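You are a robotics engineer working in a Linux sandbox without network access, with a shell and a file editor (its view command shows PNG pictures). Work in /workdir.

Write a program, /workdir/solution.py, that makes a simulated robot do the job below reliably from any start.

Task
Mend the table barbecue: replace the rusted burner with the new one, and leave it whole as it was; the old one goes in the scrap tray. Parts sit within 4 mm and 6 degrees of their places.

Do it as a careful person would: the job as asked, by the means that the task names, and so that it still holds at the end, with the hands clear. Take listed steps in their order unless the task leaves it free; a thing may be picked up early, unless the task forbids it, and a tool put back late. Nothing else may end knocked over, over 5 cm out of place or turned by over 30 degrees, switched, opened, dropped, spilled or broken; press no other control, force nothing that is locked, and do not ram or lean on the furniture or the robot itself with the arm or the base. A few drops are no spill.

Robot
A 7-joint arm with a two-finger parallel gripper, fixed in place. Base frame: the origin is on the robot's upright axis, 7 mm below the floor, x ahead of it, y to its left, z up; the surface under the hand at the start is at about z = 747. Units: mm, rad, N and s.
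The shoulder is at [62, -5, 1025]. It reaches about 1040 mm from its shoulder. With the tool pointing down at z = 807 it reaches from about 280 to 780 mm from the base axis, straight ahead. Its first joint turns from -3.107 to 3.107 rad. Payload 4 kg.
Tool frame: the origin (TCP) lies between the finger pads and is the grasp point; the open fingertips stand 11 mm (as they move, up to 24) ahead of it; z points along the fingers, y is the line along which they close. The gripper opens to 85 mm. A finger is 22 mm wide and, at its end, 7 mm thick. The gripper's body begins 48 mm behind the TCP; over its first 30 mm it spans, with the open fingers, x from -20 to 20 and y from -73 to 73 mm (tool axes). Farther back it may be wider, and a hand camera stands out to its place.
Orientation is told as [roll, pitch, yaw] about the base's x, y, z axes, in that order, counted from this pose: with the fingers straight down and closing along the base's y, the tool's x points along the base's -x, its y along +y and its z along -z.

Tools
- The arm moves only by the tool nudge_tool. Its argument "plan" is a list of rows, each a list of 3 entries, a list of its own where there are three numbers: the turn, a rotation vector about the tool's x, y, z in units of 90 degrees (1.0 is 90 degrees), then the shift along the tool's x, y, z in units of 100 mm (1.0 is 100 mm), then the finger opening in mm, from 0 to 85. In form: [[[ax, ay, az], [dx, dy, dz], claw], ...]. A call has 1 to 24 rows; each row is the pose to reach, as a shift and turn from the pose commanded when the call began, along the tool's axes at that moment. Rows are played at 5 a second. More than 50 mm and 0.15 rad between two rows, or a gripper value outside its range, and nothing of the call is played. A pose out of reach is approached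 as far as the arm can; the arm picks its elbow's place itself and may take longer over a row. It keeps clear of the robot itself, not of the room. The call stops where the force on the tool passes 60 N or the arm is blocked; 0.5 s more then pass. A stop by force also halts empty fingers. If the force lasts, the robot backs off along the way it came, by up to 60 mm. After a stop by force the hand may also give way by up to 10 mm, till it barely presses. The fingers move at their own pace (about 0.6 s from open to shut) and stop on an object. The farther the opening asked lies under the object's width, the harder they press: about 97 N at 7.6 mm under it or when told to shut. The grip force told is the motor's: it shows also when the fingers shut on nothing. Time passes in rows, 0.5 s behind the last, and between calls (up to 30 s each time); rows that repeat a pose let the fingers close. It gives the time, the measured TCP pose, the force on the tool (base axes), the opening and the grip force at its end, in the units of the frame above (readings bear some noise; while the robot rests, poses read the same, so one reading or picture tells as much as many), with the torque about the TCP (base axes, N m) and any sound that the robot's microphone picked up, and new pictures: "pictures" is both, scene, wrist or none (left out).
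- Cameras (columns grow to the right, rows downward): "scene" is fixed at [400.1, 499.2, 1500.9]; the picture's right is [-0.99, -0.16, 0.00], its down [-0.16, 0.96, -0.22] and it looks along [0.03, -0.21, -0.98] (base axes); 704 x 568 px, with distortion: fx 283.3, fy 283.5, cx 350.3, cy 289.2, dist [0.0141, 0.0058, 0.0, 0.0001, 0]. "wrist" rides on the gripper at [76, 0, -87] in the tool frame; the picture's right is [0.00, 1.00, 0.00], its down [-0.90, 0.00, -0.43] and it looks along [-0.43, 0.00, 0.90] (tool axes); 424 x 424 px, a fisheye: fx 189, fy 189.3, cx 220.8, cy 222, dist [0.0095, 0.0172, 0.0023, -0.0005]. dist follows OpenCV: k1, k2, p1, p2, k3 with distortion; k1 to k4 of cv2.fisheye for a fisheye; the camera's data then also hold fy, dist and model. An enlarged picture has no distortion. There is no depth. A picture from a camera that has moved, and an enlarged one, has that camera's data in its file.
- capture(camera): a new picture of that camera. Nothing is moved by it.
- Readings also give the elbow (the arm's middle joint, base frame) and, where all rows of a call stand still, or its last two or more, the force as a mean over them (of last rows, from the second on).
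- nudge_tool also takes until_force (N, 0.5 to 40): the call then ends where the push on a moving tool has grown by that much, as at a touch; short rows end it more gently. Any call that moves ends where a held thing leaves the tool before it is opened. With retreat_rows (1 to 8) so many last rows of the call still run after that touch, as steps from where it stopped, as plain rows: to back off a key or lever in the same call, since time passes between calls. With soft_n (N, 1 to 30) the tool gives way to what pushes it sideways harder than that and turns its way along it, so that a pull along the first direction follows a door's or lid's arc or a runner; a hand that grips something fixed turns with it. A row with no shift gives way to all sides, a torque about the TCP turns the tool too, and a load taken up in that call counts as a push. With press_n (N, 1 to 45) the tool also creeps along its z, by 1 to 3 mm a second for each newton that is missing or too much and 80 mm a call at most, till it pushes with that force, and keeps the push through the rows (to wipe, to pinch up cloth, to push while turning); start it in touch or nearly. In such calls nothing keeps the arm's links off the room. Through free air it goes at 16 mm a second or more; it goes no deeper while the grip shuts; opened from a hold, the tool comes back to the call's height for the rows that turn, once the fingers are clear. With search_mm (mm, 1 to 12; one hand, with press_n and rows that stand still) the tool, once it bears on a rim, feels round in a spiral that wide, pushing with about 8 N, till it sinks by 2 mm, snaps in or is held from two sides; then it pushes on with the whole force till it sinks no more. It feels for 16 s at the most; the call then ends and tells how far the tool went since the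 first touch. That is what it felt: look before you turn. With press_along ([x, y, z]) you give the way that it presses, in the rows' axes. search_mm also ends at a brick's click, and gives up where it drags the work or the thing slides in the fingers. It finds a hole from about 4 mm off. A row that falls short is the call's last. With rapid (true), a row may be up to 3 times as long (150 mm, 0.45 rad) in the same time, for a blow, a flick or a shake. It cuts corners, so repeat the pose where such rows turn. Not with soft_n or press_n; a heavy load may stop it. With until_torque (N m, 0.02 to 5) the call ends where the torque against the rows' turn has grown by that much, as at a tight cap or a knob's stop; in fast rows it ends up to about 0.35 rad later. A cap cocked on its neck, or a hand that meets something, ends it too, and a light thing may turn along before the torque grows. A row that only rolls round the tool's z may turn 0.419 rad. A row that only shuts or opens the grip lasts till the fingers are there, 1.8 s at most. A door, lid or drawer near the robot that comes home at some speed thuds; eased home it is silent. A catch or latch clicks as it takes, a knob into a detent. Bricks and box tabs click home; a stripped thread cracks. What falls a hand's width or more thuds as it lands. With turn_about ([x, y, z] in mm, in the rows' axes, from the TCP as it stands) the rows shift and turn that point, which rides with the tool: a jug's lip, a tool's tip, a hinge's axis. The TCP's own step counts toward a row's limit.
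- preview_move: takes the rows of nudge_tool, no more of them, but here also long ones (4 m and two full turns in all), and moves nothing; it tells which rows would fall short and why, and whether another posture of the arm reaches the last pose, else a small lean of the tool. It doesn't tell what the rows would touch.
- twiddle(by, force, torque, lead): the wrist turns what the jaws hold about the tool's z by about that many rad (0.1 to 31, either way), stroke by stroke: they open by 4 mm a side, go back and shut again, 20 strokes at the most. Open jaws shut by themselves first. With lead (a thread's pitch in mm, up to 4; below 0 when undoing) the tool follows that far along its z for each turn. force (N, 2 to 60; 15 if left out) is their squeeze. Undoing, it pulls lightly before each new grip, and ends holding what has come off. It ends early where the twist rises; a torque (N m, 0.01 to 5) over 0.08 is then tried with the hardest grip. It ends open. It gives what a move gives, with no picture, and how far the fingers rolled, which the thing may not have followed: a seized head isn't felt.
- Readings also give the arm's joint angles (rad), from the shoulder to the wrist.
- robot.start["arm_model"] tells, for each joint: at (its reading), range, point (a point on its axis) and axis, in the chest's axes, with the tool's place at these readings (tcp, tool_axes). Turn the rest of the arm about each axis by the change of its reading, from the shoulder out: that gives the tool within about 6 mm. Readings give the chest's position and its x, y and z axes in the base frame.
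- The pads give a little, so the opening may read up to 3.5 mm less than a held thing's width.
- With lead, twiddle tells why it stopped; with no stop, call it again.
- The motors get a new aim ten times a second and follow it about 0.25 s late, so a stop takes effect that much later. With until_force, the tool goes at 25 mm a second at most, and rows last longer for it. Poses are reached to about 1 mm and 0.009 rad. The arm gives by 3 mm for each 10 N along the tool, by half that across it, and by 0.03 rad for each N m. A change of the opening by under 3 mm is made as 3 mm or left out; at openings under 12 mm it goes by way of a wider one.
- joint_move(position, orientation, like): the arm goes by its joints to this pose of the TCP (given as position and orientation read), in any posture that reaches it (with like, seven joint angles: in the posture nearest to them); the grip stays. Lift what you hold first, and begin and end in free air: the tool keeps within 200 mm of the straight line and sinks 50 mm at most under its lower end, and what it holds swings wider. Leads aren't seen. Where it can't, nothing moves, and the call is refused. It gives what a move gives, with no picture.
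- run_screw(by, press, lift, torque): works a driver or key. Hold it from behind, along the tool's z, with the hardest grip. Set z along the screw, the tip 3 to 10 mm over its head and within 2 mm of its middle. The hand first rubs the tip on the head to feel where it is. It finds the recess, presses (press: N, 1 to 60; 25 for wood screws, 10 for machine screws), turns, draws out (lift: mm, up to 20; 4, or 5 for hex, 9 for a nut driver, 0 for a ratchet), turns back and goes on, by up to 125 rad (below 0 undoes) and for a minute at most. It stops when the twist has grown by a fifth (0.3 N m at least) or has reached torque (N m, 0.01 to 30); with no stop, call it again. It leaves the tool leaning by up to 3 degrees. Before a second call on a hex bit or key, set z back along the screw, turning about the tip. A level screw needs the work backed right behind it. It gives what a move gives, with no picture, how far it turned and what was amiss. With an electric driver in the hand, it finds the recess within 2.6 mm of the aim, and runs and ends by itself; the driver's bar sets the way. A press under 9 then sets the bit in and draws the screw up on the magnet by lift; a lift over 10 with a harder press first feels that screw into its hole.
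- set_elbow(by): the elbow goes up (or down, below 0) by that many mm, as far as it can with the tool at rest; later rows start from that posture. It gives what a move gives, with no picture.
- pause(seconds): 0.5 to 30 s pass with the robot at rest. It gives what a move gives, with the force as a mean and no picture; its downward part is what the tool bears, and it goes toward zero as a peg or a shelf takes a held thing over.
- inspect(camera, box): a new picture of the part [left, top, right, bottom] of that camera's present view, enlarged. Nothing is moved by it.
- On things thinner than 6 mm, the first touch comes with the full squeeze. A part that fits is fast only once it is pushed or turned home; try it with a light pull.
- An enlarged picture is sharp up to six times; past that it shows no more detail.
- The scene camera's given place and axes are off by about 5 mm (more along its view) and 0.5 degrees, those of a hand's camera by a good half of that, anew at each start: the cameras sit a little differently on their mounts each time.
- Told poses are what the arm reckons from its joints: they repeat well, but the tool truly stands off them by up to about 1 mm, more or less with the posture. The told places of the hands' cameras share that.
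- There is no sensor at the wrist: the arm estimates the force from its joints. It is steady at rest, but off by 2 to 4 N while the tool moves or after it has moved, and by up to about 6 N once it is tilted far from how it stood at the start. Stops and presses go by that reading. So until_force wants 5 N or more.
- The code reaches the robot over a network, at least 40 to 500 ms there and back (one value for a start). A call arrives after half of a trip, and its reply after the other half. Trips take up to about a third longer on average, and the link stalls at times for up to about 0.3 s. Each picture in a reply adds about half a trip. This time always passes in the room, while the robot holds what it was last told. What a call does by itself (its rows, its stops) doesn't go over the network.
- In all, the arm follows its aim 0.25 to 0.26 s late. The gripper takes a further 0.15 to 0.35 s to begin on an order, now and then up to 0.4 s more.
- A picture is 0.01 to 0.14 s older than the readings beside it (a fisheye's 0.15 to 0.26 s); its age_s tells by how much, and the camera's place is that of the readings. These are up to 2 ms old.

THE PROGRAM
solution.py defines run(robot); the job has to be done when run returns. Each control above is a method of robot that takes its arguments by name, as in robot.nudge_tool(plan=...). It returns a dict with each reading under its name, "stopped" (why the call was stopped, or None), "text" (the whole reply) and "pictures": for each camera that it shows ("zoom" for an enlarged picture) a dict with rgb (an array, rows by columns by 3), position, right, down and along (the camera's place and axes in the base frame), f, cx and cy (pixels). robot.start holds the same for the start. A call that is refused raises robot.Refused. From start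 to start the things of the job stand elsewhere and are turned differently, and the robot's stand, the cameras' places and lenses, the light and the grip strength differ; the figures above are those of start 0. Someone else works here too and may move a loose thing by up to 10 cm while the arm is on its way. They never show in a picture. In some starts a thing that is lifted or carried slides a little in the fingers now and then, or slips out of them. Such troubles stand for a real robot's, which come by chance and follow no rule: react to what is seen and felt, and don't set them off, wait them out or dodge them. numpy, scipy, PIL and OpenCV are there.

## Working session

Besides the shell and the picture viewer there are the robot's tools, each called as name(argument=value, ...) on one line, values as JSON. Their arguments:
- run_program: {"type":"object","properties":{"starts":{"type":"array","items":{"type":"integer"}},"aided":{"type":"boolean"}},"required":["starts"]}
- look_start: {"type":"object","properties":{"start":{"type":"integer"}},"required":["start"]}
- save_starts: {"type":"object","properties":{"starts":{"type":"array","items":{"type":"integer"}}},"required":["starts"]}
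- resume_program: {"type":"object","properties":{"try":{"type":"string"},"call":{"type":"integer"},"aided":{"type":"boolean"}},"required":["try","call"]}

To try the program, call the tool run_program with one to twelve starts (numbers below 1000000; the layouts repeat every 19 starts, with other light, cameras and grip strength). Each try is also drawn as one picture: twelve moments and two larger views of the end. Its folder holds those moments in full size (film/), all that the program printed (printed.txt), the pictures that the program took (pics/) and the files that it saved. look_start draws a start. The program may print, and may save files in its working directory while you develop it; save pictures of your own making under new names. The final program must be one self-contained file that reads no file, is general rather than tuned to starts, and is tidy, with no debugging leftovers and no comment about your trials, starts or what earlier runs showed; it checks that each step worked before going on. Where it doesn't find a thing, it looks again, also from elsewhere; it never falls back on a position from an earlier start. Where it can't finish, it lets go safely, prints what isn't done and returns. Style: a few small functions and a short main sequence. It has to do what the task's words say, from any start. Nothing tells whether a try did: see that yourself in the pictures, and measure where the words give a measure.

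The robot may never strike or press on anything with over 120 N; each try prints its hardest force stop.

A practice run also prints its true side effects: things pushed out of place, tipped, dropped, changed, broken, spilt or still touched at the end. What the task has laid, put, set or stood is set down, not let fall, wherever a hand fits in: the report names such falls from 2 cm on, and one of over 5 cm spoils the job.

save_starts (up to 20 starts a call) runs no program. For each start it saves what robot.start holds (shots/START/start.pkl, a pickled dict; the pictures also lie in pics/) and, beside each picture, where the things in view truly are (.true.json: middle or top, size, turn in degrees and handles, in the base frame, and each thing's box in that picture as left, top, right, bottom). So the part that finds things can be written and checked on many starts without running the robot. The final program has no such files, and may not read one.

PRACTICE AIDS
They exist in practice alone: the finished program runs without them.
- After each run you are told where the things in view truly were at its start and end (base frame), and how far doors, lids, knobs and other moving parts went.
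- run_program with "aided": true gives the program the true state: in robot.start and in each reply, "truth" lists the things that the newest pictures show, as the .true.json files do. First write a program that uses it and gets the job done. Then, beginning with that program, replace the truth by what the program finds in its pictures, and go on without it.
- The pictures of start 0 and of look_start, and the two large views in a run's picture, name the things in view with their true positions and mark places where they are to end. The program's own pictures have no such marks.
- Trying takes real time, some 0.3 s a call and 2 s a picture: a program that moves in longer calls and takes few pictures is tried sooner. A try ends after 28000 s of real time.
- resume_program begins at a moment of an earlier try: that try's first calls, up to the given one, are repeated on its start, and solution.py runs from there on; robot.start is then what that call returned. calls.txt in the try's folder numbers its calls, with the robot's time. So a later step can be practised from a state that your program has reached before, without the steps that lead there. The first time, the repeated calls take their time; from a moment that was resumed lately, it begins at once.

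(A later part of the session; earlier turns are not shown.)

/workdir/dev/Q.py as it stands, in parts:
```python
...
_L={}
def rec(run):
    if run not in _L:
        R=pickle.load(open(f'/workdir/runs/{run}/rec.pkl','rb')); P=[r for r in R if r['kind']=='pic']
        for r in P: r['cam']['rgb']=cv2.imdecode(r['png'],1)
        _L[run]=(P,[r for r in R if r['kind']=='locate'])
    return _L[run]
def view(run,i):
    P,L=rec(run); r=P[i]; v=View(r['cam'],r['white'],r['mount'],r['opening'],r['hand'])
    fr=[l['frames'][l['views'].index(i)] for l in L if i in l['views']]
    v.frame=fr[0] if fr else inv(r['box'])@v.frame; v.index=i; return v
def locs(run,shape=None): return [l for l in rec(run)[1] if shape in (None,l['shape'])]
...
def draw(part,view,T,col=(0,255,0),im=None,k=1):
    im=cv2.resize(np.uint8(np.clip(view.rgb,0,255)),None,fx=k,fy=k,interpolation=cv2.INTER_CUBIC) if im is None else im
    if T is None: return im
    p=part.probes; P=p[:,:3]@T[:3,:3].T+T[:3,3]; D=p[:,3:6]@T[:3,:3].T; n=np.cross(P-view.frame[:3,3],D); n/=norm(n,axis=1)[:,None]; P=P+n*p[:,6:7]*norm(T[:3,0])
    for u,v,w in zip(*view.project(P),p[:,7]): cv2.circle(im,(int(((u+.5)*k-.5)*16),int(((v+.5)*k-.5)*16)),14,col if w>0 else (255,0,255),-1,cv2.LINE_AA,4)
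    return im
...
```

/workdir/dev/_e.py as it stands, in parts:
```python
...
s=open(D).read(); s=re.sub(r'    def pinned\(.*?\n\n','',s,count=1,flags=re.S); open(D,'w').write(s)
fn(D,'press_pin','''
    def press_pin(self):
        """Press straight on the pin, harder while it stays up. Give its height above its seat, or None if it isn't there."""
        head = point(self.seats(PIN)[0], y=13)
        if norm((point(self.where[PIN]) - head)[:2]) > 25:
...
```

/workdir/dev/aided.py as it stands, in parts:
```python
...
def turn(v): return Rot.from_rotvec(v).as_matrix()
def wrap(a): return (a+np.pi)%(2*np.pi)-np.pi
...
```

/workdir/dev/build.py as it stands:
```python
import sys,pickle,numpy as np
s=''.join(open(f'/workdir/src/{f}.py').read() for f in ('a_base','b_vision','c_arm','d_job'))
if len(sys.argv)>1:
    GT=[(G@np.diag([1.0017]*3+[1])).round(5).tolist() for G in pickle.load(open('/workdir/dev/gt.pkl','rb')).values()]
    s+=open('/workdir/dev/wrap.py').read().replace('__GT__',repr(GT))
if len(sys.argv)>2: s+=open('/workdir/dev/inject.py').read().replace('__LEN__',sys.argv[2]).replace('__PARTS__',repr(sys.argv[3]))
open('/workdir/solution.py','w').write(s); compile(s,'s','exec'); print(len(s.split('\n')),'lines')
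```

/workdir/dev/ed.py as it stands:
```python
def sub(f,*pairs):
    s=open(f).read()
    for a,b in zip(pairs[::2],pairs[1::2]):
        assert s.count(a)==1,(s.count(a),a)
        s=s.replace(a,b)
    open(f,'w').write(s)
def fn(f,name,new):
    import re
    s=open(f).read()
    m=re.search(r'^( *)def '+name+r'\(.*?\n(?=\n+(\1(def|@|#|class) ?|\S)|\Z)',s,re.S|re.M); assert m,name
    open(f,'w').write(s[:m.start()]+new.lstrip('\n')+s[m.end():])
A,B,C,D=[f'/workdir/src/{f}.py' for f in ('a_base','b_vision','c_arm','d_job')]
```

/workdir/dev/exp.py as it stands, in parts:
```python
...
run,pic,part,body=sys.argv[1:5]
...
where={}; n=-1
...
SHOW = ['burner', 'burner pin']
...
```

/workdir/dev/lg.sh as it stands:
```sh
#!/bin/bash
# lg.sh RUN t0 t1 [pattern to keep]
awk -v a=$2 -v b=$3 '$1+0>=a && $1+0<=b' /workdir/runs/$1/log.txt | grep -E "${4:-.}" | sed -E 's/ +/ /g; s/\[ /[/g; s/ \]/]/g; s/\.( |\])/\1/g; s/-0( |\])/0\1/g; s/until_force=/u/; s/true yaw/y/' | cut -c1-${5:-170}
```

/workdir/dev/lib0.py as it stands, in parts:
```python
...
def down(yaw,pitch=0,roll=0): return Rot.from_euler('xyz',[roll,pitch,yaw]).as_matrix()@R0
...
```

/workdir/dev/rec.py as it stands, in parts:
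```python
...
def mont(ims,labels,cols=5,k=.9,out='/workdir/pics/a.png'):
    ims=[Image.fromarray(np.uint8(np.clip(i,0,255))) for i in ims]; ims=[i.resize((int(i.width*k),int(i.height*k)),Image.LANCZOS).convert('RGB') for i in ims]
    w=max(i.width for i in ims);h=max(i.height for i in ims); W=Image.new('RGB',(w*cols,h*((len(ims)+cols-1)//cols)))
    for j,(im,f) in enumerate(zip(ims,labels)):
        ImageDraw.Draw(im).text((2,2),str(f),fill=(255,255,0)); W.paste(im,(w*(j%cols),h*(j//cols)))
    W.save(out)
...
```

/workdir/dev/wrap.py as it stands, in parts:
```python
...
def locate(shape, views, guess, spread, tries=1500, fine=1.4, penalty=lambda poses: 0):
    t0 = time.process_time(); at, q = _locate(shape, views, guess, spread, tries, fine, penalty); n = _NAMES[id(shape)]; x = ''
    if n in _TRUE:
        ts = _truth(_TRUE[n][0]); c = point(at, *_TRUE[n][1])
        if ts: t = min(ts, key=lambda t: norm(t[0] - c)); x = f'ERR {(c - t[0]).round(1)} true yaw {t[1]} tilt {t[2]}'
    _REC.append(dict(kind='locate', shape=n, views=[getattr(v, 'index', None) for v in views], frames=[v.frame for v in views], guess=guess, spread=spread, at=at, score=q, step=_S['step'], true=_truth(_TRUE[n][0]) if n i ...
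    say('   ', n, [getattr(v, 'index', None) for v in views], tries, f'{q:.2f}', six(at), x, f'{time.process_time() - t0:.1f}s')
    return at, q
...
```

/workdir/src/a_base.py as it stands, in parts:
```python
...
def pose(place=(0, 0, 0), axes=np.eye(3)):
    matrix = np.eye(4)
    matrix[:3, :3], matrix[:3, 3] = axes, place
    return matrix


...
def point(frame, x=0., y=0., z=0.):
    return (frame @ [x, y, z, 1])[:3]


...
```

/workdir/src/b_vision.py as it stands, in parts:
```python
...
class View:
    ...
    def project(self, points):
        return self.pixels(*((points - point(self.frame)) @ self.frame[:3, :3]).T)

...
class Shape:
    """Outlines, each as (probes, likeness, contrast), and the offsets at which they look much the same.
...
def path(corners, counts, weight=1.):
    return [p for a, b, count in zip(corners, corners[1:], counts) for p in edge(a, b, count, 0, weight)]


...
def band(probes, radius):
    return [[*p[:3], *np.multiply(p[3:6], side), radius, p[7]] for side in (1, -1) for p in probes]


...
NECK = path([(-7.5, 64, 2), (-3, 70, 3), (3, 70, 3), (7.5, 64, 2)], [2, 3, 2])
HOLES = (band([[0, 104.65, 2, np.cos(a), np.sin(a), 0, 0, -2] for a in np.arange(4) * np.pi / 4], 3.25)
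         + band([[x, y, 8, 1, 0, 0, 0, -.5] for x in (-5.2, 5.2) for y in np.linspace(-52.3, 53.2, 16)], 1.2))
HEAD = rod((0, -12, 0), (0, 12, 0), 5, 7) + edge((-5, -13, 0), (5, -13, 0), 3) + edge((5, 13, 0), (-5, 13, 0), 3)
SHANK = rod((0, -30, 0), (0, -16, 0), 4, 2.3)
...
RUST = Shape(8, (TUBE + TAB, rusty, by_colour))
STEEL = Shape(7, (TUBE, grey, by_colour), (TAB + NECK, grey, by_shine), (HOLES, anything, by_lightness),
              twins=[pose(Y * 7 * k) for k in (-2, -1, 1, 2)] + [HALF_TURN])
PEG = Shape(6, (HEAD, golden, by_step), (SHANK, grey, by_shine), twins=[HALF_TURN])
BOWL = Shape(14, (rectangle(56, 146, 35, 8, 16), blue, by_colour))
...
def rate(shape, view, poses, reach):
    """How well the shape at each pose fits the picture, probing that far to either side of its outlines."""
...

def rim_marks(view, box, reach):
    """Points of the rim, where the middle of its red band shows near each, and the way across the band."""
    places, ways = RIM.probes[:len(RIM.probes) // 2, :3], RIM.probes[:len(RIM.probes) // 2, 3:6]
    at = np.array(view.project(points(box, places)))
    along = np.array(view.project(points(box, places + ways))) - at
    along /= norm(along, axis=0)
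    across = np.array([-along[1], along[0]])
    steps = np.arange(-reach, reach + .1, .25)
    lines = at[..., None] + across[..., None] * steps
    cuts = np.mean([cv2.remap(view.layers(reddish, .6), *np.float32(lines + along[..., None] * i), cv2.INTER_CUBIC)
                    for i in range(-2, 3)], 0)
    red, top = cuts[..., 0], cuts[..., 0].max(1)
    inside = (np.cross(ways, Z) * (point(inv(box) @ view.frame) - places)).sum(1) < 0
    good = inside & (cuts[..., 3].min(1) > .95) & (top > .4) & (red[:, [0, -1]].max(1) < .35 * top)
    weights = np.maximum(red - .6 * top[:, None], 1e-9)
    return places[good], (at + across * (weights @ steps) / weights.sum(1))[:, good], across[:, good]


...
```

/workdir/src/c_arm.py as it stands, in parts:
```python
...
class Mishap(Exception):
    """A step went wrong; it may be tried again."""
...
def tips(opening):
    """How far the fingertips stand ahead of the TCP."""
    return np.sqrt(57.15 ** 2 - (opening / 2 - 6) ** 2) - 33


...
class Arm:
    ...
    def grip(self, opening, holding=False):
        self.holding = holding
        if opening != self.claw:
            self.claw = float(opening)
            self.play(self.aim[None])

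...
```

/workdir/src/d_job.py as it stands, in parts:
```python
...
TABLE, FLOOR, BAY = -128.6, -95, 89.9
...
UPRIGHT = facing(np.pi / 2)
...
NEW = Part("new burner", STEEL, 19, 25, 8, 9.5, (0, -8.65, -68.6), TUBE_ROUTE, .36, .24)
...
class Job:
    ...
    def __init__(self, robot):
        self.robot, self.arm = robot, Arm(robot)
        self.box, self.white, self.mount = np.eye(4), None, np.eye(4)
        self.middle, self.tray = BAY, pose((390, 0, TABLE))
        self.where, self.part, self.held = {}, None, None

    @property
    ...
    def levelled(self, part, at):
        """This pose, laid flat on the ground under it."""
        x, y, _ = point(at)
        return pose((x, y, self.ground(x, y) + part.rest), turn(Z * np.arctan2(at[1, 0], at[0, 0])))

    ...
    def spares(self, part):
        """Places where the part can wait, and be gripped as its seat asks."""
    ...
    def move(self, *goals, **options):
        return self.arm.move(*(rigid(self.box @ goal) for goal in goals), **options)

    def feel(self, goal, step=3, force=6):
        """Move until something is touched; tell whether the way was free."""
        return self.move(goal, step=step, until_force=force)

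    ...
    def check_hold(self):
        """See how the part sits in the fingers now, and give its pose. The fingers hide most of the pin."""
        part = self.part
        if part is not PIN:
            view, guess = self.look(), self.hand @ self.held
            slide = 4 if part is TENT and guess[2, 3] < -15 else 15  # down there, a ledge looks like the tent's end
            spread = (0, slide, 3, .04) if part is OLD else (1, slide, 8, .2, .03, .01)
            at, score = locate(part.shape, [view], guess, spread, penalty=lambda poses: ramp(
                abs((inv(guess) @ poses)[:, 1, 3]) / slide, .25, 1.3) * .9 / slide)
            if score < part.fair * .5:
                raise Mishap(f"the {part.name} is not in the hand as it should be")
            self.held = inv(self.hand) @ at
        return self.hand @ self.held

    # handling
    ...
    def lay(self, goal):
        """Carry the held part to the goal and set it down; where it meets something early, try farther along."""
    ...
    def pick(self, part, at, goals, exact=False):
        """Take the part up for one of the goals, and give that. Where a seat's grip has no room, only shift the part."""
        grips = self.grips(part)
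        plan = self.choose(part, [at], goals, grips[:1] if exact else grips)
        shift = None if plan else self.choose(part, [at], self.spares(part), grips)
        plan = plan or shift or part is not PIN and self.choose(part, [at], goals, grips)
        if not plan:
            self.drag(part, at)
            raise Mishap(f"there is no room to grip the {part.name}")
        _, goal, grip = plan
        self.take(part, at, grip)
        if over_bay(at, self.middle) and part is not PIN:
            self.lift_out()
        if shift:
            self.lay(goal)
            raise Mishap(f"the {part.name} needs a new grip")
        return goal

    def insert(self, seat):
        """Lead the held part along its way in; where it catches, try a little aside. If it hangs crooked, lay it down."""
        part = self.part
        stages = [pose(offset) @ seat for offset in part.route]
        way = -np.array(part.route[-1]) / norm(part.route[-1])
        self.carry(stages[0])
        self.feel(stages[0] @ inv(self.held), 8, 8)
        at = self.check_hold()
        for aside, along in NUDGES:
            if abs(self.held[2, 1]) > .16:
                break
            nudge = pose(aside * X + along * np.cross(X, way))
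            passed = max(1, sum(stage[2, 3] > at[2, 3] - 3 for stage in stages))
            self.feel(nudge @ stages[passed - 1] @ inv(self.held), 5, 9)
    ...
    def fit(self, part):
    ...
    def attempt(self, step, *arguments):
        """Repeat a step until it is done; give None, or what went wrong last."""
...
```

```bash
cd /workdir; dev/lg.sh 047_start114 215 330 'STEEL|MISH|STOP|released' 150 | grep -v "0000 "; echo; dev/lg.sh 047_start112 300 475 'STEEL|MISH|STOP|released' 140 | grep -v "0000 "
```

```text
 218.7 STEEL [22, 23] 3000 0.46 [218.5 31.5 -118.9 -0.5 -0.1 3.1] ERR [0.4 1 0.2] y 3.1 tilt 0 0.4s
 218.7 STEEL [22, 23] 1500 0.46 [218.5 31.4 -119.1 0 0 3] ERR [0.4 0.8 -0.1] y 3.1 tilt 0 0.2s
 231.8 > [227.7 -7.8 -98.4 -0.3 20.6 3] F [-1 1 1] M [-0.2 -0.2 0] o 22.3 STOP u6 
 234.8 > [228.1 -7.9 -98.8 -0.8 20.7 3] F [0 0 1] M [-0.2 -0.1 -0.1] o 19.1 STOP u6 
 236.2 STEEL [24] 1500 0.56 [218 30.9 -120.1 -0.2 0.1 2.8] ERR [0.7 -0.4 -1.1] y 3.1 tilt 0 0.2s
 238.3 > [229.5 -8.6 -83.5 -0.7 20.6 3] F [-1 2 0] M [-0.4 -0.3 -0.1] o 8.7 STOP u12 stopped in row 1: the held thing left the tool; the commanded pos
 238.3 STOP stopped in row 1: the held thing left the tool; the commande
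 238.3 MISHAP fit new burner : the part slipped out
 248.1 STEEL [25, 26] 3000 0.28 [222.3 29.6 -118 -1.7 0 2.7] ERR [1.9 1.4 1.1] y 3.1 tilt 41 0.4s
 248.1 STEEL [25, 26] 1500 0.27 [222.3 29 -119.1 0 0 2.4] ERR [1.8 0.8 -0.1] y 3.1 tilt 41 0.2s
 265.1 STEEL [27] 1500 0.43 [221.2 31 -120.8 -0.4 0.1 2.8] ERR [1.6 2 -1.8] y 2.1 tilt 41 0.2s
 272.6 > [277.1 -2.1 -98.6 0.4 20.5 -0.4] F [0 1 -1] M [-0.3 -0.1 0] o 18.8 g58 STOP u5 
 276.0 released
 276.0 MISHAP fit new burner : the new burner needs a new grip
 284.3 STEEL [28, 29] 3000 0.29 [270.3 -0.4 -121.3 -0.8 -0.1 -0.2] ERR [1.3 1.3 -2.2] y 0.1 tilt 41 0.4s
 284.3 STEEL [28, 29] 1500 0.28 [270.7 -1.5 -119.1 0 0 -0.4] ERR [1.7 0.3 -0.1] y 0.1 tilt 41 0.2s
 300.1 STEEL [30] 1500 0.23 [272.8 2.8 -122.7 -9 0.1 -0.3] ERR [3 5.3 -3.7] y 0.1 tilt 45 0.2s
 300.1 MISHAP fit new burner : the new burner has moved
 303.5 > [270.9 -0.3 -100.8 0.5 0.1 -0.3] F [-1 1 0] M [0.1 -0.1 -0.2] o 17.7 g59 STOP u6 
 306.9 released
 319.5 STEEL [32, 33] 3000 0.26 [271.3 0.9 -118 -4.4 0 0.4] ERR [2.3 2.6 1] y 0.1 tilt 41 0.4s
 319.5 STEEL [32, 33] 1500 0.28 [271.4 -1.3 -119.1 0 0 -0.4] ERR [2.4 0.5 -0.1] y 0.1 tilt 41 0.2s

 316.0 STEEL [30] 1500 0.55 [262.3 0.8 -120 -0.2 0.1 -179.3] ERR [0.2 1.2 -0.6] y -179.3 tilt 0 0.2s
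 318.3 > [262.5 2.4 32.3 0.2 0.6 -179.7] F [-2 -2 1] M [0.4 -0.1 -0.2] o 10.4 STOP stopped in row 6: the held thing left the tool; the comma
 318.3 STOP stopped in row 6: the held thing left the tool; the commande
 318.3 MISHAP fit new burner : the part slipped out
 339.0 STEEL [31, 32] 3000 0.21 [298.1 2.9 -118.1 -0.3 0 -3.3] ERR [3.1 3 1.2] y -1.3 tilt 139 0.4s
 339.0 STEEL [31, 32] 1500 0.26 [297.1 1.1 -119.1 0 0 178.9] ERR [2.1 1.3 0.2] y -1.3 tilt 139 0.2s
 367.0 STEEL [33] 1500 0.24 [297.1 -2.5 -126.4 0 -4.6 179.1] ERR [1.2 -2.4 -7.1] y -1.3 tilt 138 0.2s
 376.1 STEEL [34] 1500 0.18 [91.4 -3.2 26.7 6.5 0.3 0.7] ERR [1.1 2.5 -2.6] y 171.7 tilt 135 0.2s
 379.8 STEEL [35] 1500 0.24 [90.3 0.7 -34.8 0.6 0 0.8] ERR [0.3 2.5 -1.7] y 176.7 tilt 135 0.2s
 385.3 > [90 11.4 -45.6 -4.3 -0.4 -0.8] F [0 -2 0] M [0.3 -0.3 -0.1] o 19.2 g74 STOP u7 
 385.3 STEEL [36] 1500 0.18 [90.8 9.8 -61.9 3.8 0 0.5] ERR [1 0.7 -0.1] y 177.7 tilt 135 0.2s
 388.9 > [88.7 14 -41.6 -7 -0.4 -1.3] F [-1 -1 0] M [0.4 -0.1 -0.2] o 19.2 g75 STOP u7 
 388.9 STEEL [37] 1500 0.19 [90.2 12 -56 -2.7 -0.1 0] ERR [0.5 1.9 0.9] y 179.7 tilt 135 0.2s
 391.9 > [89.4 11.7 -45.1 -4.8 -0.6 -0.9] F [0 -2 -1] M [0.3 -0.2 0.1] o 19.2 g75 STOP u7 
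 391.9 STEEL [38] 1500 0.20 [90.6 10.4 -57.9 -0.4 -0.2 0.3] ERR [0.8 1.3 3] y 177.7 tilt 134 0.2s
 395.3 > [89.9 12.2 -45.3 -4.6 -0.4 -0.9] F [2 1 3] M [0 -0.2 0.1] o 19.2 g74 STOP u7 
 395.3 STEEL [39] 1500 0.20 [90.9 11 -57.6 -0.2 0.1 0.1] ERR [1.1 1.9 3.3] y 177.7 tilt 135 0.2s
 398.8 > [90.6 12.4 -46.9 -3.9 -0.3 -0.8] F [1 -1 2] M [0.5 -0.1 -0.1] o 19.2 g75 STOP u7 
 398.8 STEEL [40] 1500 0.18 [91.5 11.4 -58.1 0 0.2 0.3] ERR [0.7 1.2 3.7] y 176.7 tilt 135 0.2s
 402.1 > [89.1 12.3 -45.7 -4.6 -0.9 -0.7] F [2 -1 1] M [0.1 -0.3 0] o 19.2 g75 STOP u7 
 402.1 STEEL [41] 1500 0.18 [90.2 11.8 -55.2 -2.4 -0.4 0.2] ERR [0.4 2.7 5.6] y 177.7 tilt 134 0.2s
 405.0 > [90 11.7 -48.2 -2.6 -0.5 -0.5] F [-1 0 -2] M [0.1 -0.3 -0.2] o 19.2 g75 STOP u7 
 405.0 STEEL [42] 1500 0.16 [90.8 11 -57.8 0.2 -0.1 0.5] ERR [0 1.8 6] y 175.7 tilt 135 0.2s
 408.8 > [89.9 11.6 -48.1 -2.7 -0.8 -0.6] F [-2 -1 -2] M [0.2 -0.3 -0.1] o 19.2 g75 STOP u7 
 408.8 STEEL [43] 1500 0.16 [91.9 10.2 -59.8 1.8 -0.4 2.8] ERR [1.1 0.9 4] y 175.7 tilt 134 0.2s
 408.8 MISHAP fit new burner : the new burner does not go in
 412.1 > [90.2 11.7 -48.2 -2.6 -0.6 -0.8] F [-1 -2 -2] M [0.4 -0.1 -0.1] o 19.2 g75 STOP u6 
 415.9 released
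 425.6 STEEL [45, 46] 3000 0.21 [92 8.4 -61.8 0.1 -0.1 -1] ERR [1.2 -0.8 7] y 178.7 tilt 180 0.4s
 439.7 STEEL [47] 1500 0.24 [93.3 10.3 -62.3 -3.5 -0.1 -0.6] ERR [1.5 1 6.5] y 178.7 tilt 180 0.2s
 444.6 STEEL [48] 1500 0.35 [87.8 -1.2 27.6 2.8 -0.2 -0.5] ERR [0 -0.2 7.2] y 179.7 tilt 174 0.2s
 448.4 STEEL [49] 1500 0.35 [90.2 1.3 -35.1 -1.7 0.1 0.8] ERR [0.5 1.2 7.9] y 179.7 tilt 177 0.2s
 453.9 > [89.6 9.5 -35.8 2.1 0.2 0] F [-3 0 0] M [0.1 -0.4 -0.4] o 15.6 g53 STOP u7 
 453.9 STEEL [50] 1500 0.17 [90.3 13.5 -54.6 -4.1 0.1 -0.2] ERR [-0.4 3.3 10.2] y -179.3 tilt 164 0.2s
 457.0 > [89.2 5.7 -36.3 6.9 0 0.3] F [-2 -1 -2] M [0.3 -0.2 -0.4] o 15.2 g50 STOP u7 
 457.0 STEEL [51] 1500 0.18 [89.8 10.8 -55.2 -2.3 -0.2 -0.3] ERR [-0.1 2.7 10.6] y -179.3 tilt 164 0.2s
 459.7 > [89.4 5.7 -35.2 8.8 0.3 0.5] F [-1 0 0] M [0.2 -0.3 -0.3] o 14.8 g47 STOP u7 
 459.7 STEEL [52] 1500 0.17 [91.4 14.5 -50.7 9.4 0.3 2.1] ERR [1.6 5.4 15.1] y -179.3 tilt 160 0.2s
 462.7 > [88.6 4.5 -33.9 0 -0.6 -1.2] F [-1 -1 0] M [0.4 -0.4 -0.1] o 14.4 g43 STOP u7 
 462.7 STEEL [53] 1500 0.17 [91.6 7.8 -48.7 0.3 -0.4 1.5] ERR [2.3 3.7 15.1] y 178.7 tilt 161 0.2s
 465.5 > [91.7 9.3 -34.6 -0.4 -0.4 -2.6] F [-1 0 -3] M [0.1 -0.4 -0.2] o 14.4 g42 STOP u7 
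 465.5 STEEL [54] 1500 0.17 [83.8 12.1 -49 -4.7 -0.4 -1.4] ERR [-9 3.6 15.8] y 176.7 tilt 162 0.2s
 467.3 > [92.6 8.3 -34.8 2.4 0 -1.9] F [-1 -2 -2] M [0.4 0 -0.1] o 14.4 g42 STOP u9 
 468.7 > [93.2 8.5 -36.3 2.8 -0.2 -2] F [-1 -2 -1] M [0.5 0.1 -0.3] o 14.4 g42 STOP u7 
 468.7 STEEL [55] 1500 0.17 [85 10.1 -51.8 -1.7 -0.2 -1.6] ERR [-9.9 1.5 15] y 177.7 tilt 161 0.2s
 471.6 > [94.2 10.2 -36 4.1 0.3 -0.9] F [-2 0 -2] M [0.4 -0.1 -0.2] o 14.4 g41 STOP u7 
 471.6 STEEL [56] 1500 0.15 [84.9 10 -51.5 -1.2 0.3 -2.3] ERR [-9.7 -0.6 15.3] y 176.7 tilt 160 0.2s
 473.3 > [98.8 10.5 -32.3 5.3 0.2 1.6] F [-3 -2 1] M [0.3 -0.2 -0.4] o 8.5 STOP u9 stopped in row 2: the held thing left the tool; the comma
 473.3 STOP stopped in row 2: the held thing left the tool; the commande
 473.3 MISHAP fit new burner : the part slipped out
```

```bash
cd /workdir; cat > /tmp/t.py <<'EOF'
import sys; sys.path.insert(0,'/workdir/dev')
from Q import *
ims=[];L=[]
for run,ids in (('047_start114',(22,23,25,26,28,29)),('047_start112',(31,32,45,46,57,58))):
    for i in ids:
        v=view(run,i); ls=[l for l in locs(run) if i in l['views']]; l=max(ls,key=lambda l:l['score'])
        im=draw(None,v,None,k=2); u,w=v.project(point(l['at'])[None]); u=int(np.clip(u[0]*2,130,848-130))
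        ims.append(im[0:640,u-130:u+130]); L.append(f'{run[-3:]} {i}')
mont(ims,L,6,1)
EOF
python3 /tmp/t.py
```

```text
(no output)
```

View /workdir/pics/a.png

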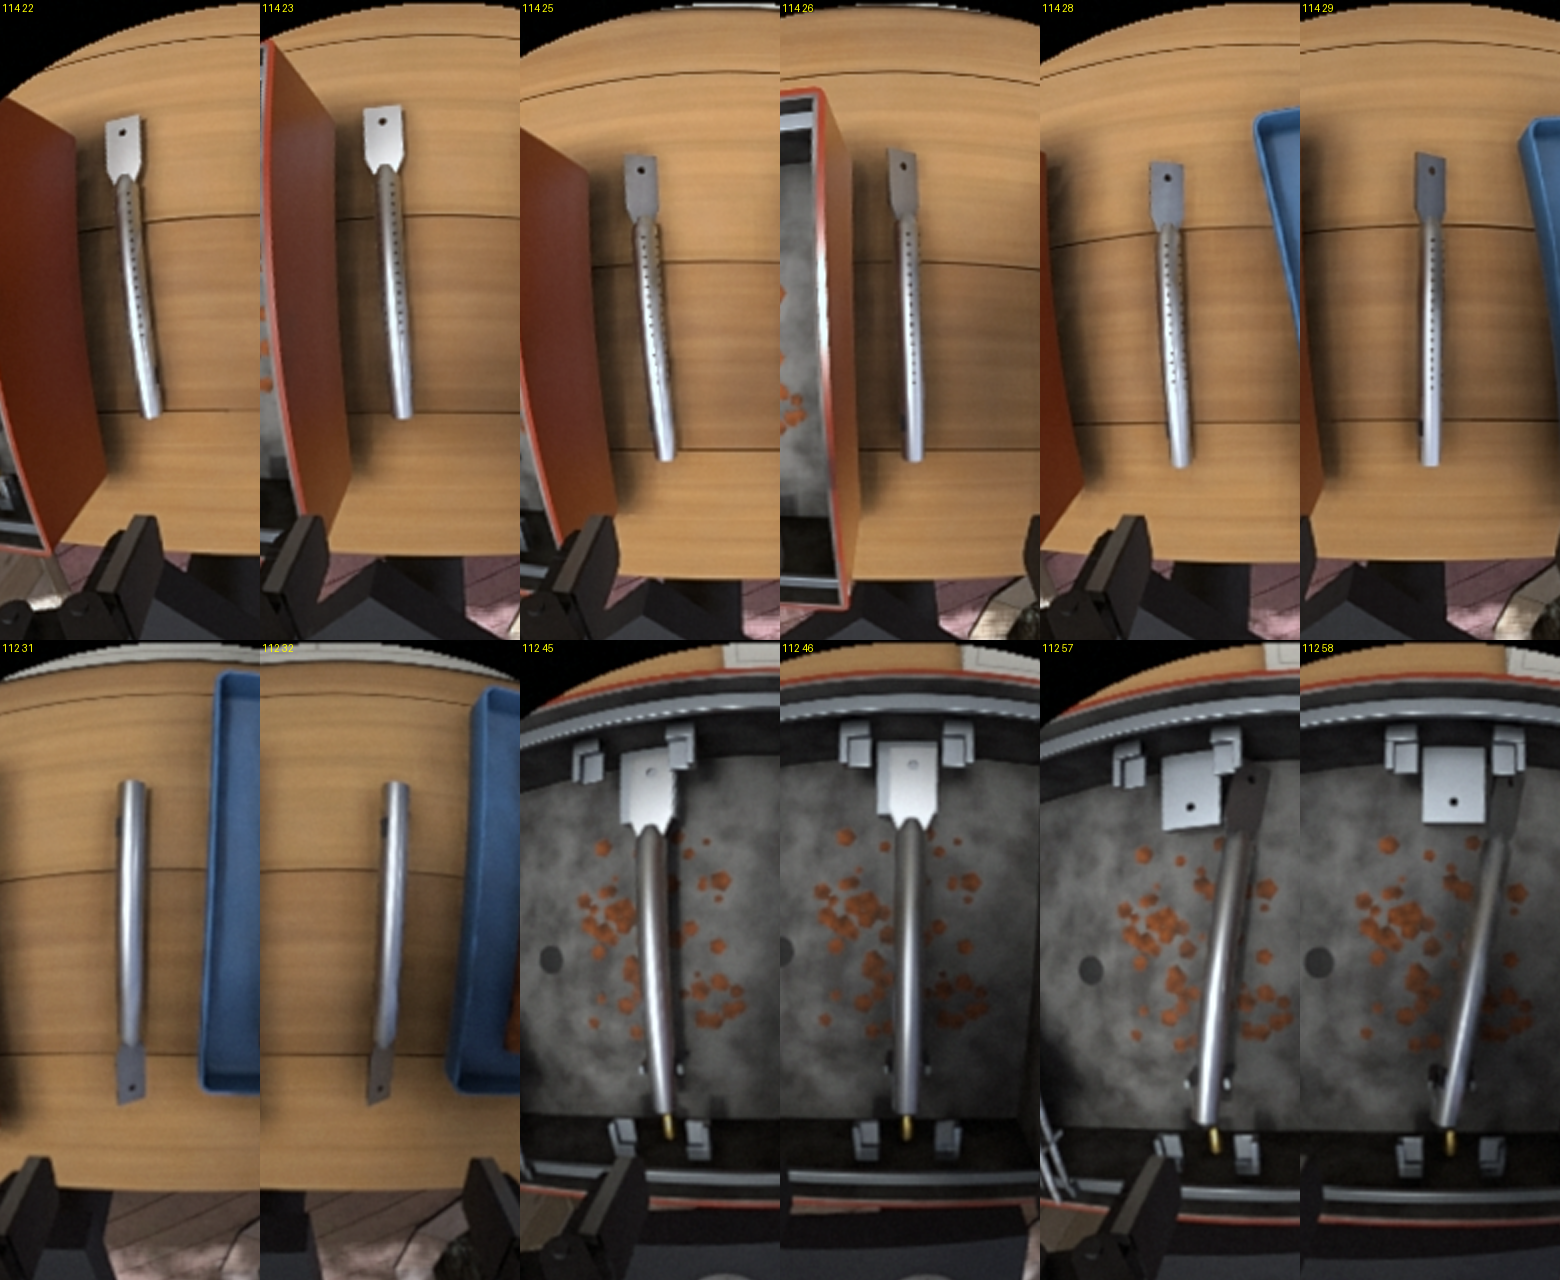

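```bash
cd /workdir; cat > /tmp/t.py <<'EOF'
import sys; sys.path.insert(0,'/workdir/dev')
from Q import *
ROLLS=[0,.72,-.72,2.42,-2.42,np.pi]
JETS=Shape(5,(HOLES[8:],anything,by_lightness))
def test(run,l):
    vs=[view(run,i) for i in l['views']]; c=point(l['at']); t=min(l['true'],key=lambda t:norm(t[0]-c))
    if norm(t[0]-c)>12: return
    flat=pose((c[0],c[1],t[0][2]),turn(Z*np.arctan2(l['at'][1,0],l['at'][0,0])))
    out=[locate(STEEL,vs,flat@pose(axes=turn(Y*r)),(3,5,3,.03,0,.03),600) for r in ROLLS]
    print(run[:3],run[9:],l['views'][0],'z',round(t[0][2]),'tilt',t[2],np.array([s for _,s in out]),np.array([np.mean([rate(JETS,v,a[None],1.4) for v in vs]) for a,_ in out]))
def cases(run):
    last={}
    for l in locs(run,'STEEL'):
        k=tuple(l['views'])
        if len(k)==2 and l['true'] and (k not in last or l['score']>last[k]['score']): last[k]=l
    return list(last.values())
if __name__=='__main__':
  for run in ('047_start114','047_start112'):
    for l in cases(run)[:6]: test(run,l)
  for run in sorted(glob.glob('/workdir/runs/04[67]*')):
    run=run.split('/')[-1]; cs=cases(run)
    if cs and run[-3:] not in ('114','112'): test(run,cs[0]); test(run,cs[-1])
EOF
python3 /tmp/t.py
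```

```text
047 114 22 z -119 tilt 0 [0.46 0.38 0.27 0.22 0.18 0.17] [ 0.08  0.01  0.01 -0.01  0.   -0.  ]
047 114 25 z -119 tilt 41 [0.27 0.34 0.28 0.21 0.19 0.21] [0.   0.09 0.04 0.02 0.   0.  ]
047 114 28 z -119 tilt 41 [0.28 0.36 0.29 0.22 0.21 0.22] [0.   0.1  0.06 0.03 0.01 0.01]
047 114 32 z -119 tilt 41 [0.28 0.36 0.29 0.22 0.2  0.21] [0.01 0.1  0.04 0.02 0.   0.  ]
047 114 35 z -119 tilt 41 [0.31 0.37 0.31 0.23 0.23 0.24] [0.   0.09 0.04 0.01 0.   0.  ]
047 114 38 z -119 tilt 41 [0.3  0.37 0.3  0.24 0.22 0.24] [0.   0.1  0.05 0.02 0.01 0.01]
047 112 25 z -119 tilt 0 [0.45 0.3  0.37 0.2  0.21 0.18] [ 0.07 -0.    0.    0.    0.    0.  ]
047 112 28 z -119 tilt 0 [0.46 0.31 0.35 0.21 0.22 0.19] [ 0.08  0.01  0.01 -0.    0.   -0.  ]
047 112 31 z -119 tilt 139 [0.26 0.28 0.31 0.23 0.23 0.25] [ 0.  0.  0.  0.  0. -0.]
047 112 45 z -69 tilt 180 [0.2  0.16 0.13 0.11 0.12 0.14] [ 0.   -0.   -0.    0.01  0.   -0.  ]
046 101 23 z -120 tilt 0 [0.32 0.24 0.28 0.2  0.21 0.19] [ 0.06 -0.01  0.01  0.    0.   -0.  ]
046 101 34 z -68 tilt 0 [0.28 0.21 0.17 0.12 0.11 0.1 ] [ 0.11 -0.    0.01 -0.    0.   -0.  ]
046 102 22 z -119 tilt 0 [0.44 0.37 0.26 0.22 0.2  0.18] [ 0.08  0.    0.01 -0.01  0.01  0.  ]
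046 102 33 z -68 tilt 0 [0.33 0.23 0.19 0.12 0.11 0.08] [ 0.17  0.    0.02 -0.    0.01 -0.01]
046 103 22 z -120 tilt 0 [0.43 0.28 0.35 0.2  0.22 0.18] [0.07 0.01 0.01 0.01 0.   0.  ]
046 103 31 z -69 tilt 0 [0.31 0.23 0.19 0.13 0.11 0.1 ] [ 0.14  0.01  0.05 -0.01  0.   -0.  ]
046 104 23 z -119 tilt 0 [0.45 0.4  0.31 0.22 0.21 0.2 ] [ 0.07  0.01  0.    0.    0.01 -0.01]
046 104 34 z -68 tilt 0 [0.3  0.2  0.16 0.1  0.09 0.07] [ 0.16  0.01  0.01  0.   -0.   -0.01]
046 105 23 z -119 tilt 0 [0.47 0.29 0.37 0.21 0.23 0.19] [0.15 0.   0.   0.01 0.   0.01]
046 105 32 z -69 tilt 0 [0.37 0.25 0.2  0.14 0.12 0.1 ] [0.22 0.01 0.06 0.01 0.01 0.01]
046 87 23 z -120 tilt 0 [0.39 0.3  0.27 0.21 0.21 0.18] [ 0.06  0.01  0.   -0.    0.    0.  ]
046 87 31 z -68 tilt 0 [0.24 0.17 0.13 0.08 0.07 0.06] [0.08 0.01 0.03 0.   0.   0.  ]
046 89 22 z -119 tilt 0 [0.46 0.34 0.36 0.23 0.23 0.2 ] [ 0.09  0.01  0.   -0.    0.   -0.  ]
046 89 28 z -68 tilt 0 [0.31 0.23 0.18 0.13 0.12 0.1 ] [ 0.13  0.    0.01 -0.01  0.   -0.  ]
046 98 22 z -119 tilt 0 [0.47 0.32 0.38 0.22 0.23 0.19] [ 0.07  0.    0.   -0.    0.   -0.  ]
046 98 28 z -69 tilt 0 [0.34 0.25 0.19 0.14 0.12 0.1 ] [0.13 0.   0.01 0.   0.   0.  ]
047 106 23 z -120 tilt 0 [0.4  0.29 0.26 0.21 0.2  0.18] [0.09 0.   0.01 0.   0.01 0.  ]
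047 106 42 z -68 tilt 0 [0.31 0.23 0.18 0.13 0.12 0.1 ] [ 0.13  0.    0.02 -0.    0.    0.  ]
047 107 22 z -120 tilt 0 [0.45 0.3  0.36 0.21 0.22 0.2 ] [ 0.15 -0.    0.01  0.    0.01  0.01]
047 107 33 z -69 tilt 0 [0.35 0.25 0.2  0.16 0.14 0.12] [0.2  0.02 0.06 0.01 0.   0.01]
047 108 28 z -119 tilt 0 [0.46 0.31 0.35 0.22 0.23 0.18] [0.1  0.   0.01 0.   0.01 0.  ]
047 108 34 z -68 tilt 0 [0.28 0.19 0.14 0.14 0.07 0.12] [0.15 0.   0.   0.02 0.   0.01]
047 109 23 z -120 tilt 0 [0.43 0.37 0.31 0.22 0.23 0.19] [ 0.08  0.02  0.01  0.   -0.   -0.  ]
047 109 35 z -69 tilt 0 [0.38 0.26 0.21 0.16 0.14 0.12] [ 0.23  0.01  0.02 -0.    0.   -0.  ]
047 110 22 z -119 tilt 0 [0.51 0.43 0.3  0.24 0.19 0.18] [ 0.1   0.01  0.01 -0.    0.   -0.  ]
047 110 34 z -69 tilt 0 [0.35 0.23 0.18 0.12 0.1  0.08] [0.2  0.   0.01 0.01 0.   0.02]
047 113 22 z -119 tilt 0 [0.51 0.39 0.36 0.25 0.25 0.21] [ 0.1   0.02  0.01  0.   -0.   -0.  ]
047 113 28 z -68 tilt 0 [0.35 0.24 0.18 0.13 0.11 0.09] [0.2  0.   0.01 0.01 0.   0.  ]
047 115 22 z -119 tilt 0 [0.44 0.33 0.3  0.23 0.21 0.19] [ 0.07  0.    0.01 -0.   -0.   -0.  ]
047 115 28 z -68 tilt 0 [0.28 0.21 0.15 0.12 0.1  0.1 ] [0.11 0.01 0.02 0.01 0.   0.  ]
047 116 22 z -119 tilt 0 [0.51 0.33 0.41 0.23 0.25 0.2 ] [ 0.16  0.01  0.01  0.    0.01 -0.  ]
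047 116 31 z -69 tilt 0 [0.39 0.27 0.21 0.15 0.13 0.11] [0.24 0.01 0.03 0.   0.   0.  ]
047 117 24 z -119 tilt 0 [0.48 0.32 0.38 0.22 0.23 0.19] [ 0.1   0.01  0.01  0.    0.   -0.  ]
047 117 30 z -69 tilt 0 [0.31 0.2  0.16 0.1  0.09 0.07] [ 0.16  0.01  0.01  0.01 -0.    0.  ]
```

```bash
cd /workdir; cat > /tmp/t2.py <<'EOF'
import sys; sys.path.insert(0,'/workdir/dev')
from Q import *
from multiprocessing import Pool
JETS=Shape(1.4,(HOLES[8:],anything,by_lightness))
def roll_of(at): return np.arctan2(-at[2, 0], at[2, 2])
def rolled(at, roll): return at @ pose(axes=turn(Y * (roll - roll_of(at))))
ROLLS=[0,.36,-.36,.72,-.72]
def do(run):
    last={}; res=[]
    for l in locs(run,'STEEL'):
        k=tuple(l['views'])
        if len(k)==2 and l['true'] and (k not in last or l['score']>last[k]['score']*(.85 if len(l['spread'])==6 and l['spread'][2]==0 else 1.1)): last[k]=l
    for l in list(last.values())[:6]:
        vs=[view(run,i) for i in l['views']]; c=point(l['at']); t=min(l['true'],key=lambda t:norm(t[0]-c))
        if norm(t[0]-c)>12: continue
        out=[locate(STEEL,vs,rolled(l['at'],r),(3,5,0,0,0,.03),600) for r in ROLLS]; s=np.array([s for _,s in out]); at=out[s.argmax()][0]
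        j,q=locate(JETS,vs,at,(1,4,0,0,.3),300)
        res.append((run,l['views'][0],round(t[0][2]),t[2],s,q,roll_of(j)))
    _L.clear() if '_L' in globals() else None
    return res
if __name__=='__main__':
    runs=[r.split('/')[-2] for r in sorted(glob.glob('/workdir/runs/*/rec.pkl')) if r.split('/')[-2][:3] in ('033','034','038','039','040','046','047')]
    with Pool(2,maxtasksperchild=3) as p: R=sum(p.map(do,runs,1),[])
    pickle.dump(R,open('/tmp/roll.pkl','wb'))
    print(len(R))
    for r in R:
        if r[3]>3 or r[4][0]-r[4][1:].max()<.01 or r[5]<.06: print(*r[:5],round(r[5],3),round(r[6],2))
    L=[r for r in R if r[3]<=3]; print(np.percentile([r[5] for r in L],[0,1,5,50]),np.percentile([r[6] for r in L],[0,1,5,50,95,99,100]))
EOF
time python3 /tmp/t2.py
```

```text
196
033_start57 25 -119 0 [0.39 0.38 0.32 0.33 0.25] 0.048 -0.0
033_start58 23 -119 0 [0.39 0.37 0.35 0.31 0.3 ] 0.057 0.0
034_start71 23 -120 0 [0.38 0.38 0.32 0.33 0.28] 0.041 -0.03
034_start71 28 -120 0 [0.45 0.43 0.4  0.36 0.33] 0.058 0.01
034_start72 23 -119 0 [0.41 0.41 0.32 0.37 0.25] 0.043 0.39
034_start72 25 -119 0 [0.44 0.41 0.38 0.34 0.3 ] 0.048 0.01
034_start72 28 -119 0 [0.43 0.41 0.37 0.36 0.3 ] 0.045 -0.01
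034_start74 24 -119 0 [0.42 0.35 0.41 0.29 0.36] 0.06 0.0
034_start74 27 -119 41 [0.2  0.2  0.2  0.23 0.21] 0.105 1.22
034_start74 29 -119 41 [0.2  0.21 0.2  0.21 0.21] 0.021 0.53
034_start74 31 -119 41 [0.23 0.25 0.21 0.23 0.2 ] 0.069 0.82
039_start93 28 -119 0 [0.39 0.34 0.39 0.28 0.35] 0.034 -0.01
040_start95 22 -119 0 [0.43 0.41 0.34 0.36 0.26] 0.057 -0.02
046_start101 23 -120 0 [0.32 0.28 0.31 0.24 0.28] 0.058 0.02
046_start101 25 -120 0 [0.4  0.36 0.38 0.29 0.32] 0.059 -0.01
046_start87 23 -120 0 [0.39 0.36 0.35 0.3  0.27] 0.058 0.01
046_start87 25 -120 0 [0.44 0.41 0.39 0.36 0.31] 0.053 0.0
047_start106 25 -120 0 [0.39 0.38 0.36 0.34 0.28] 0.033 0.02
047_start106 27 -120 0 [0.4  0.4  0.33 0.37 0.28] 0.034 0.26
047_start112 31 -119 139 [0.26 0.28 0.28 0.28 0.31] 0.005 -0.73
047_start112 45 -69 180 [0.22 0.22 0.2  0.19 0.14] 0.012 0.0
047_start114 25 -119 41 [0.27 0.28 0.3  0.32 0.28] 0.09 0.71
047_start114 28 -119 41 [0.28 0.3  0.31 0.35 0.29] 0.095 0.75
047_start114 32 -119 41 [0.28 0.29 0.31 0.35 0.29] 0.1 0.7
047_start114 35 -119 41 [0.3  0.32 0.33 0.35 0.3 ] 0.085 0.7
047_start114 38 -119 41 [0.3  0.31 0.32 0.36 0.3 ] 0.097 0.7
[0.03 0.03 0.06 0.11] [-0.05 -0.03 -0.03  0.    0.03  0.09  0.39]
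real	2m16.450s
user	4m20.432s
sys	0m7.331s
```

```bash
cd /workdir; cat > /tmp/t3.py <<'EOF'
import sys; sys.path.insert(0,'/workdir/dev')
from Q import *
from multiprocessing import Pool
JETS=Shape(1.4,(HOLES[8:],anything,by_lightness))
def roll_of(at): return np.arctan2(-at[2, 0], at[2, 2])
def rolled(at, roll): return at @ pose(axes=turn(Y * (roll - roll_of(at))))
ROLLS=[0,.72,-.72]
def do(run):
    res=[]
    ls=[l for l in locs(run,'STEEL') if len(l['views'])==1 and l['true']]
    for l in [l for l in ls if l['guess'][2,3]<-100 or run[-3:]=='112' and l['views'][0] in (34,35,47,48)][:7]:
        vs=[view(run,i) for i in l['views']]; c=point(l['at']); t=min(l['true'],key=lambda t:norm(t[0]-c))
        if norm(t[0]-c)>15: continue
        out=[locate(STEEL,vs,rolled(l['guess'],r),(1,15,8,.2,.03 if r==0 else .3,.01)) for r in ROLLS]; s=np.array([s for _,s in out]); at=out[s.argmax()][0]
        res.append((run,l['views'][0],round(t[0][2]),t[2],s,np.array([rate(JETS,vs[0],a[None],1.4)[0] for a,_ in out]),np.array([roll_of(a) for a,_ in out]),(point(at)-t[0]).round(1)))
    return res
if __name__=='__main__':
    runs=[r.split('/')[-2] for r in sorted(glob.glob('/workdir/runs/*/rec.pkl')) if r.split('/')[-2][:3] in ('033','034','038','039','040','046','047')]
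    with Pool(2,maxtasksperchild=3) as p: R=sum(p.map(do,runs,1),[])
    print(len(R))
    for r in R:
        if r[3]>3 or r[5][0]<.15: print(*r)
    L=[r for r in R if r[3]<=3]; print(np.percentile([r[5][0] for r in L],[0,1,5,50]),np.percentile([r[4][0] for r in L],[0,1,5,50]))
EOF
time python3 /tmp/t3.py
```

```text
110
039_start93 30 -119 0 [0.43 0.35 0.39] [0.14 0.07 0.  ] [ 0.    0.27 -0.46] [ 2.6 -1.8 -1. ]
046_start104 27 -118 9 [0.27 0.25 0.23] [0.53 0.35 0.2 ] [ 0.   -1.1   0.88] [ 1.2 -0.4 -1.1]
047_start110 26 -119 12 [0.29 0.29 0.26] [0.54 0.38 0.17] [ 0.01 -1.15  0.9 ] [ 1.7 -0.4 -0.6]
047_start112 27 -119 0 [0.4  0.35 0.34] [ 0.13  0.06 -0.01] [ 0.    0.2  -0.42] [ 1.1  0.1 -0.3]
047_start112 33 -119 138 [0.25 0.26 0.29] [-0.    0.06  0.04] [ 0.    0.59 -0.69] [ 2.3  0.6 -0.9]
047_start112 34 29 135 [0.18 0.14 0.14] [0.01 0.02 0.01] [ 0.    0.78 -0.63] [ 1.1  2.5 -2.5]
047_start112 35 -33 135 [0.24 0.21 0.22] [0.01 0.02 0.04] [-0.    0.51 -0.51] [ 0.3  2.5 -1.7]
047_start112 47 -69 180 [0.25 0.21 0.22] [ 0.01  0.05 -0.01] [ 0.    0.39 -0.47] [1.5 1.  6.4]
047_start112 48 20 174 [0.35 0.3  0.31] [0.03 0.06 0.06] [-0.    0.38 -0.42] [ 0.1  0.4 10.2]
047_start114 27 -119 41 [0.43 0.54 0.34] [0.01 0.38 0.39] [ 0.    0.67 -0.61] [ 1.2  1.7 -1.4]
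047_start114 30 -119 45 [0.23 0.39 0.34] [0.01 0.3  0.35] [-0.    0.74 -0.62] [ 1.7  1.  -0.9]
047_start114 34 -119 43 [0.24 0.39 0.32] [0.   0.32 0.35] [-0.   0.7 -0.6] [ 1.4  0.6 -1.2]
047_start114 37 -119 41 [0.26 0.41 0.34] [0.01 0.33 0.3 ] [-0.    0.66 -0.65] [ 1.6  0.3 -0.8]
047_start114 40 -119 42 [0.25 0.4  0.33] [0.01 0.33 0.31] [-0.    0.67 -0.66] [ 1.6 -1.  -1.3]
047_start114 43 -119 44 [0.23 0.38 0.32] [0.   0.29 0.36] [-0.    0.71 -0.61] [ 2.7 -0.2 -0.9]
[0.13 0.14 0.17 0.45] [0.27 0.27 0.34 0.57]
real	0m34.110s
user	1m3.341s
sys	0m3.469s
```

```bash
cd /workdir/dev && cat > /tmp/e4.py <<'EOF'
import sys; sys.path.insert(0,'/workdir/dev')
from ed import *
sub(B,'''HOLES = (band([[0, 104.65, 2, np.cos(a), np.sin(a), 0, 0, -2] for a in np.arange(4) * np.pi / 4], 3.25)
         + band([[x, y, 8, 1, 0, 0, 0, -.5] for x in (-5.2, 5.2) for y in np.linspace(-52.3, 53.2, 16)], 1.2))
''','''EYE = band([[0, 104.65, 2, np.cos(a), np.sin(a), 0, 0, -2] for a in np.arange(4) * np.pi / 4], 3.25)
HOLES = band([[x, y, 8, 1, 0, 0, 0, -.5] for x in (-5.2, 5.2) for y in np.linspace(-52.3, 53.2, 16)], 1.2)
''','(HOLES, anything, by_lightness),\n','(EYE + HOLES, anything, by_lightness),\n',
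'''PEG = Shape(''','''JETS = Shape(1.4, (HOLES, anything, by_lightness))
PEG = Shape(''',
'''def rim_marks(''','''def shows_jets(view, at):
    return rate(JETS, view, at[None], JETS.coarse)[0] > .09


def find_roll(view, guess):
    """How far the new burner is rolled from this pose: it may lie on an edge of its tab, or with its jets down."""
    fits = [locate(STEEL, [view], guess @ pose(axes=turn(Y * roll)), (1, 15, 8, .1, .3, .01)) for roll in (0, .7, -.7)]
    at, _ = max(fits, key=lambda fit: fit[1])
    return wrap(np.arctan2(-at[2, 0], at[2, 2]) + (0 if shows_jets(view, at) else np.pi))


def rim_marks(''')
sub(D,'''            self.held = inv(self.hand) @ at
        return self.hand @ self.held
''','''            self.roll = find_roll(view, guess) if part is NEW and not shows_jets(view, at) else 0
            if abs(self.roll) < .3:
                self.held = inv(self.hand) @ at
        return self.hand @ self.held
''',
'''        self.where, self.part, self.held = {}, None, None
''','''        self.where, self.part, self.held, self.roll = {}, None, None, 0
''',
'''        if shift:
            self.lay(goal)
            raise Mishap(f"the {part.name} needs a new grip")
        return goal
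''','''        if shift:
            self.lay(goal)
            raise Mishap(f"the {part.name} needs a new grip")
        if part is NEW and abs(self.roll) > .3:
            self.lay([*self.spares(NEW), at][0])
            self.roll_burner(-np.clip(self.roll, -1.1, 1.1))
            raise Mishap("the new burner is not right side up")
        return goal

    def roll_burner(self, angle):
        """Roll the new burner on the table, under shut fingers."""
        at, stroke = self.levelled(NEW, self.where[NEW]), angle * NEW.width
        top = at @ pose((-stroke / 4, -50, NEW.rest + tips(0) / self.size), UPRIGHT)
        self.feel(pose(Z * 12) @ top, 10, 10)
        self.arm.grip(0)
        if not self.feel(pose(Z * -7) @ top, 1.5, 5):
            self.move(pose(at[:3, 0] * stroke) @ self.hand, step=1.5, press_n=6)
''')
EOF
python3 /tmp/e4.py; cd ..; grep -n "pause" runs/047_start114/calls.txt | head -3;  grep -n "pause" runs/047_start112/calls.txt | head -5
cat > /tmp/body.py <<'EOF'
j.where[NEW] = pose((270, 0, TABLE + 9.5), turn(Z * np.pi))
SHOW[:] = ['burner']
j.attempt(j.fit, NEW)
EOF
python3 dev/exp.py 047_start112 31 None /tmp/body.py
```

```text
126:126 240.0 s pause
146:146 277.7 s pause
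158:158 302.3 s pause
75:75 156.4 s pause
134:134 271.6 s pause
151:151 320.0 s pause
198:198 410.9 s pause
245:245 475.0 s pause
1175 lines
```

resume_program(try="047_start112", call=152, aided=true)

```text
start 112: the program ran to its end; ended at 1179 s after 333 calls; force stops 0; side effects: none; picture: runs/048_start112/film.png
truly, at the start (base frame, mm): burner middle [493.0, 159.0, 794.0], turned -96.0 degrees; burner middle [511.0, -163.0, 743.0], turned 91.0 degrees; flame tent middle [502.0, 158.0, 828.0], turned -96.0 degrees; flame tent middle [484.0, -22.0, 828.0], turned -96.0 degrees; wire grate middle [502.0, 158.0, 848.0], turned -96.0 degrees; wire grate middle [484.0, -22.0, 848.0], turned -96.0 degrees; scrap top [499.0, -340.0, 737.0], turned -97.0 degrees; table barbecue middle [487.0, 69.0, 798.0], turned -96.0 degrees; second barbecue dial middle [325.0, -6.0, 795.0], turned to 0.0 degrees (shut 0.0, open 90.0); first barbecue dial middle [343.0, 174.0, 795.0], turned to 0.0 degrees (shut 0.0, open 90.0)
truly, at the end (base frame, mm): burner middle [493.0, 159.0, 794.0], turned -96.0 degrees; burner middle [464.0, -211.0, 743.0], turned -97.0 degrees; flame tent middle [502.0, 158.0, 828.0], turned -96.0 degrees; flame tent middle [503.0, 164.0, 879.0], turned -64.0 degrees; wire grate middle [502.0, 158.0, 848.0], turned -96.0 degrees; wire grate middle [502.0, 158.0, 861.0], turned -96.0 degrees; burner pin middle [420.0, 394.0, 741.0], turned 82.0 degrees; rusted burner middle [500.0, -339.0, 747.0], turned -97.0 degrees; scrap top [499.0, -340.0, 737.0], turned -97.0 degrees; second barbecue dial middle [325.0, -6.0, 795.0], turned to 0.0 degrees (shut 0.0, open 90.0); table barbecue middle [487.0, 69.0, 798.0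], turned -96.0 degrees; first barbecue dial middle [343.0, 174.0, 795.0], turned to 0.0 degrees (shut 0.0, open 90.0); scrap tray middle [499.0, -340.0, 751.0], turned -97.0 degrees
truly, parts that move: second barbecue dial turns from 0 (shut) to 90 (open) degrees: 0 at the start, 0 to 0 on the way, 0 at the end; first barbecue dial turns from 0 (shut) to 90 (open) degrees: 0 at the start, 0 to 0 on the way, 0 at the end
389 MISHAP fit new burner : the new burner is not right side up
1172 fit new burner x 12
1179 END grate[-90   0  -2]-0/0 tent[-96   0  15]32/0 burner[ 278   -1 -119]-1/139 burner[ 401   47 -115]-1/0 tray[ 402   46 -111]-1/0
```

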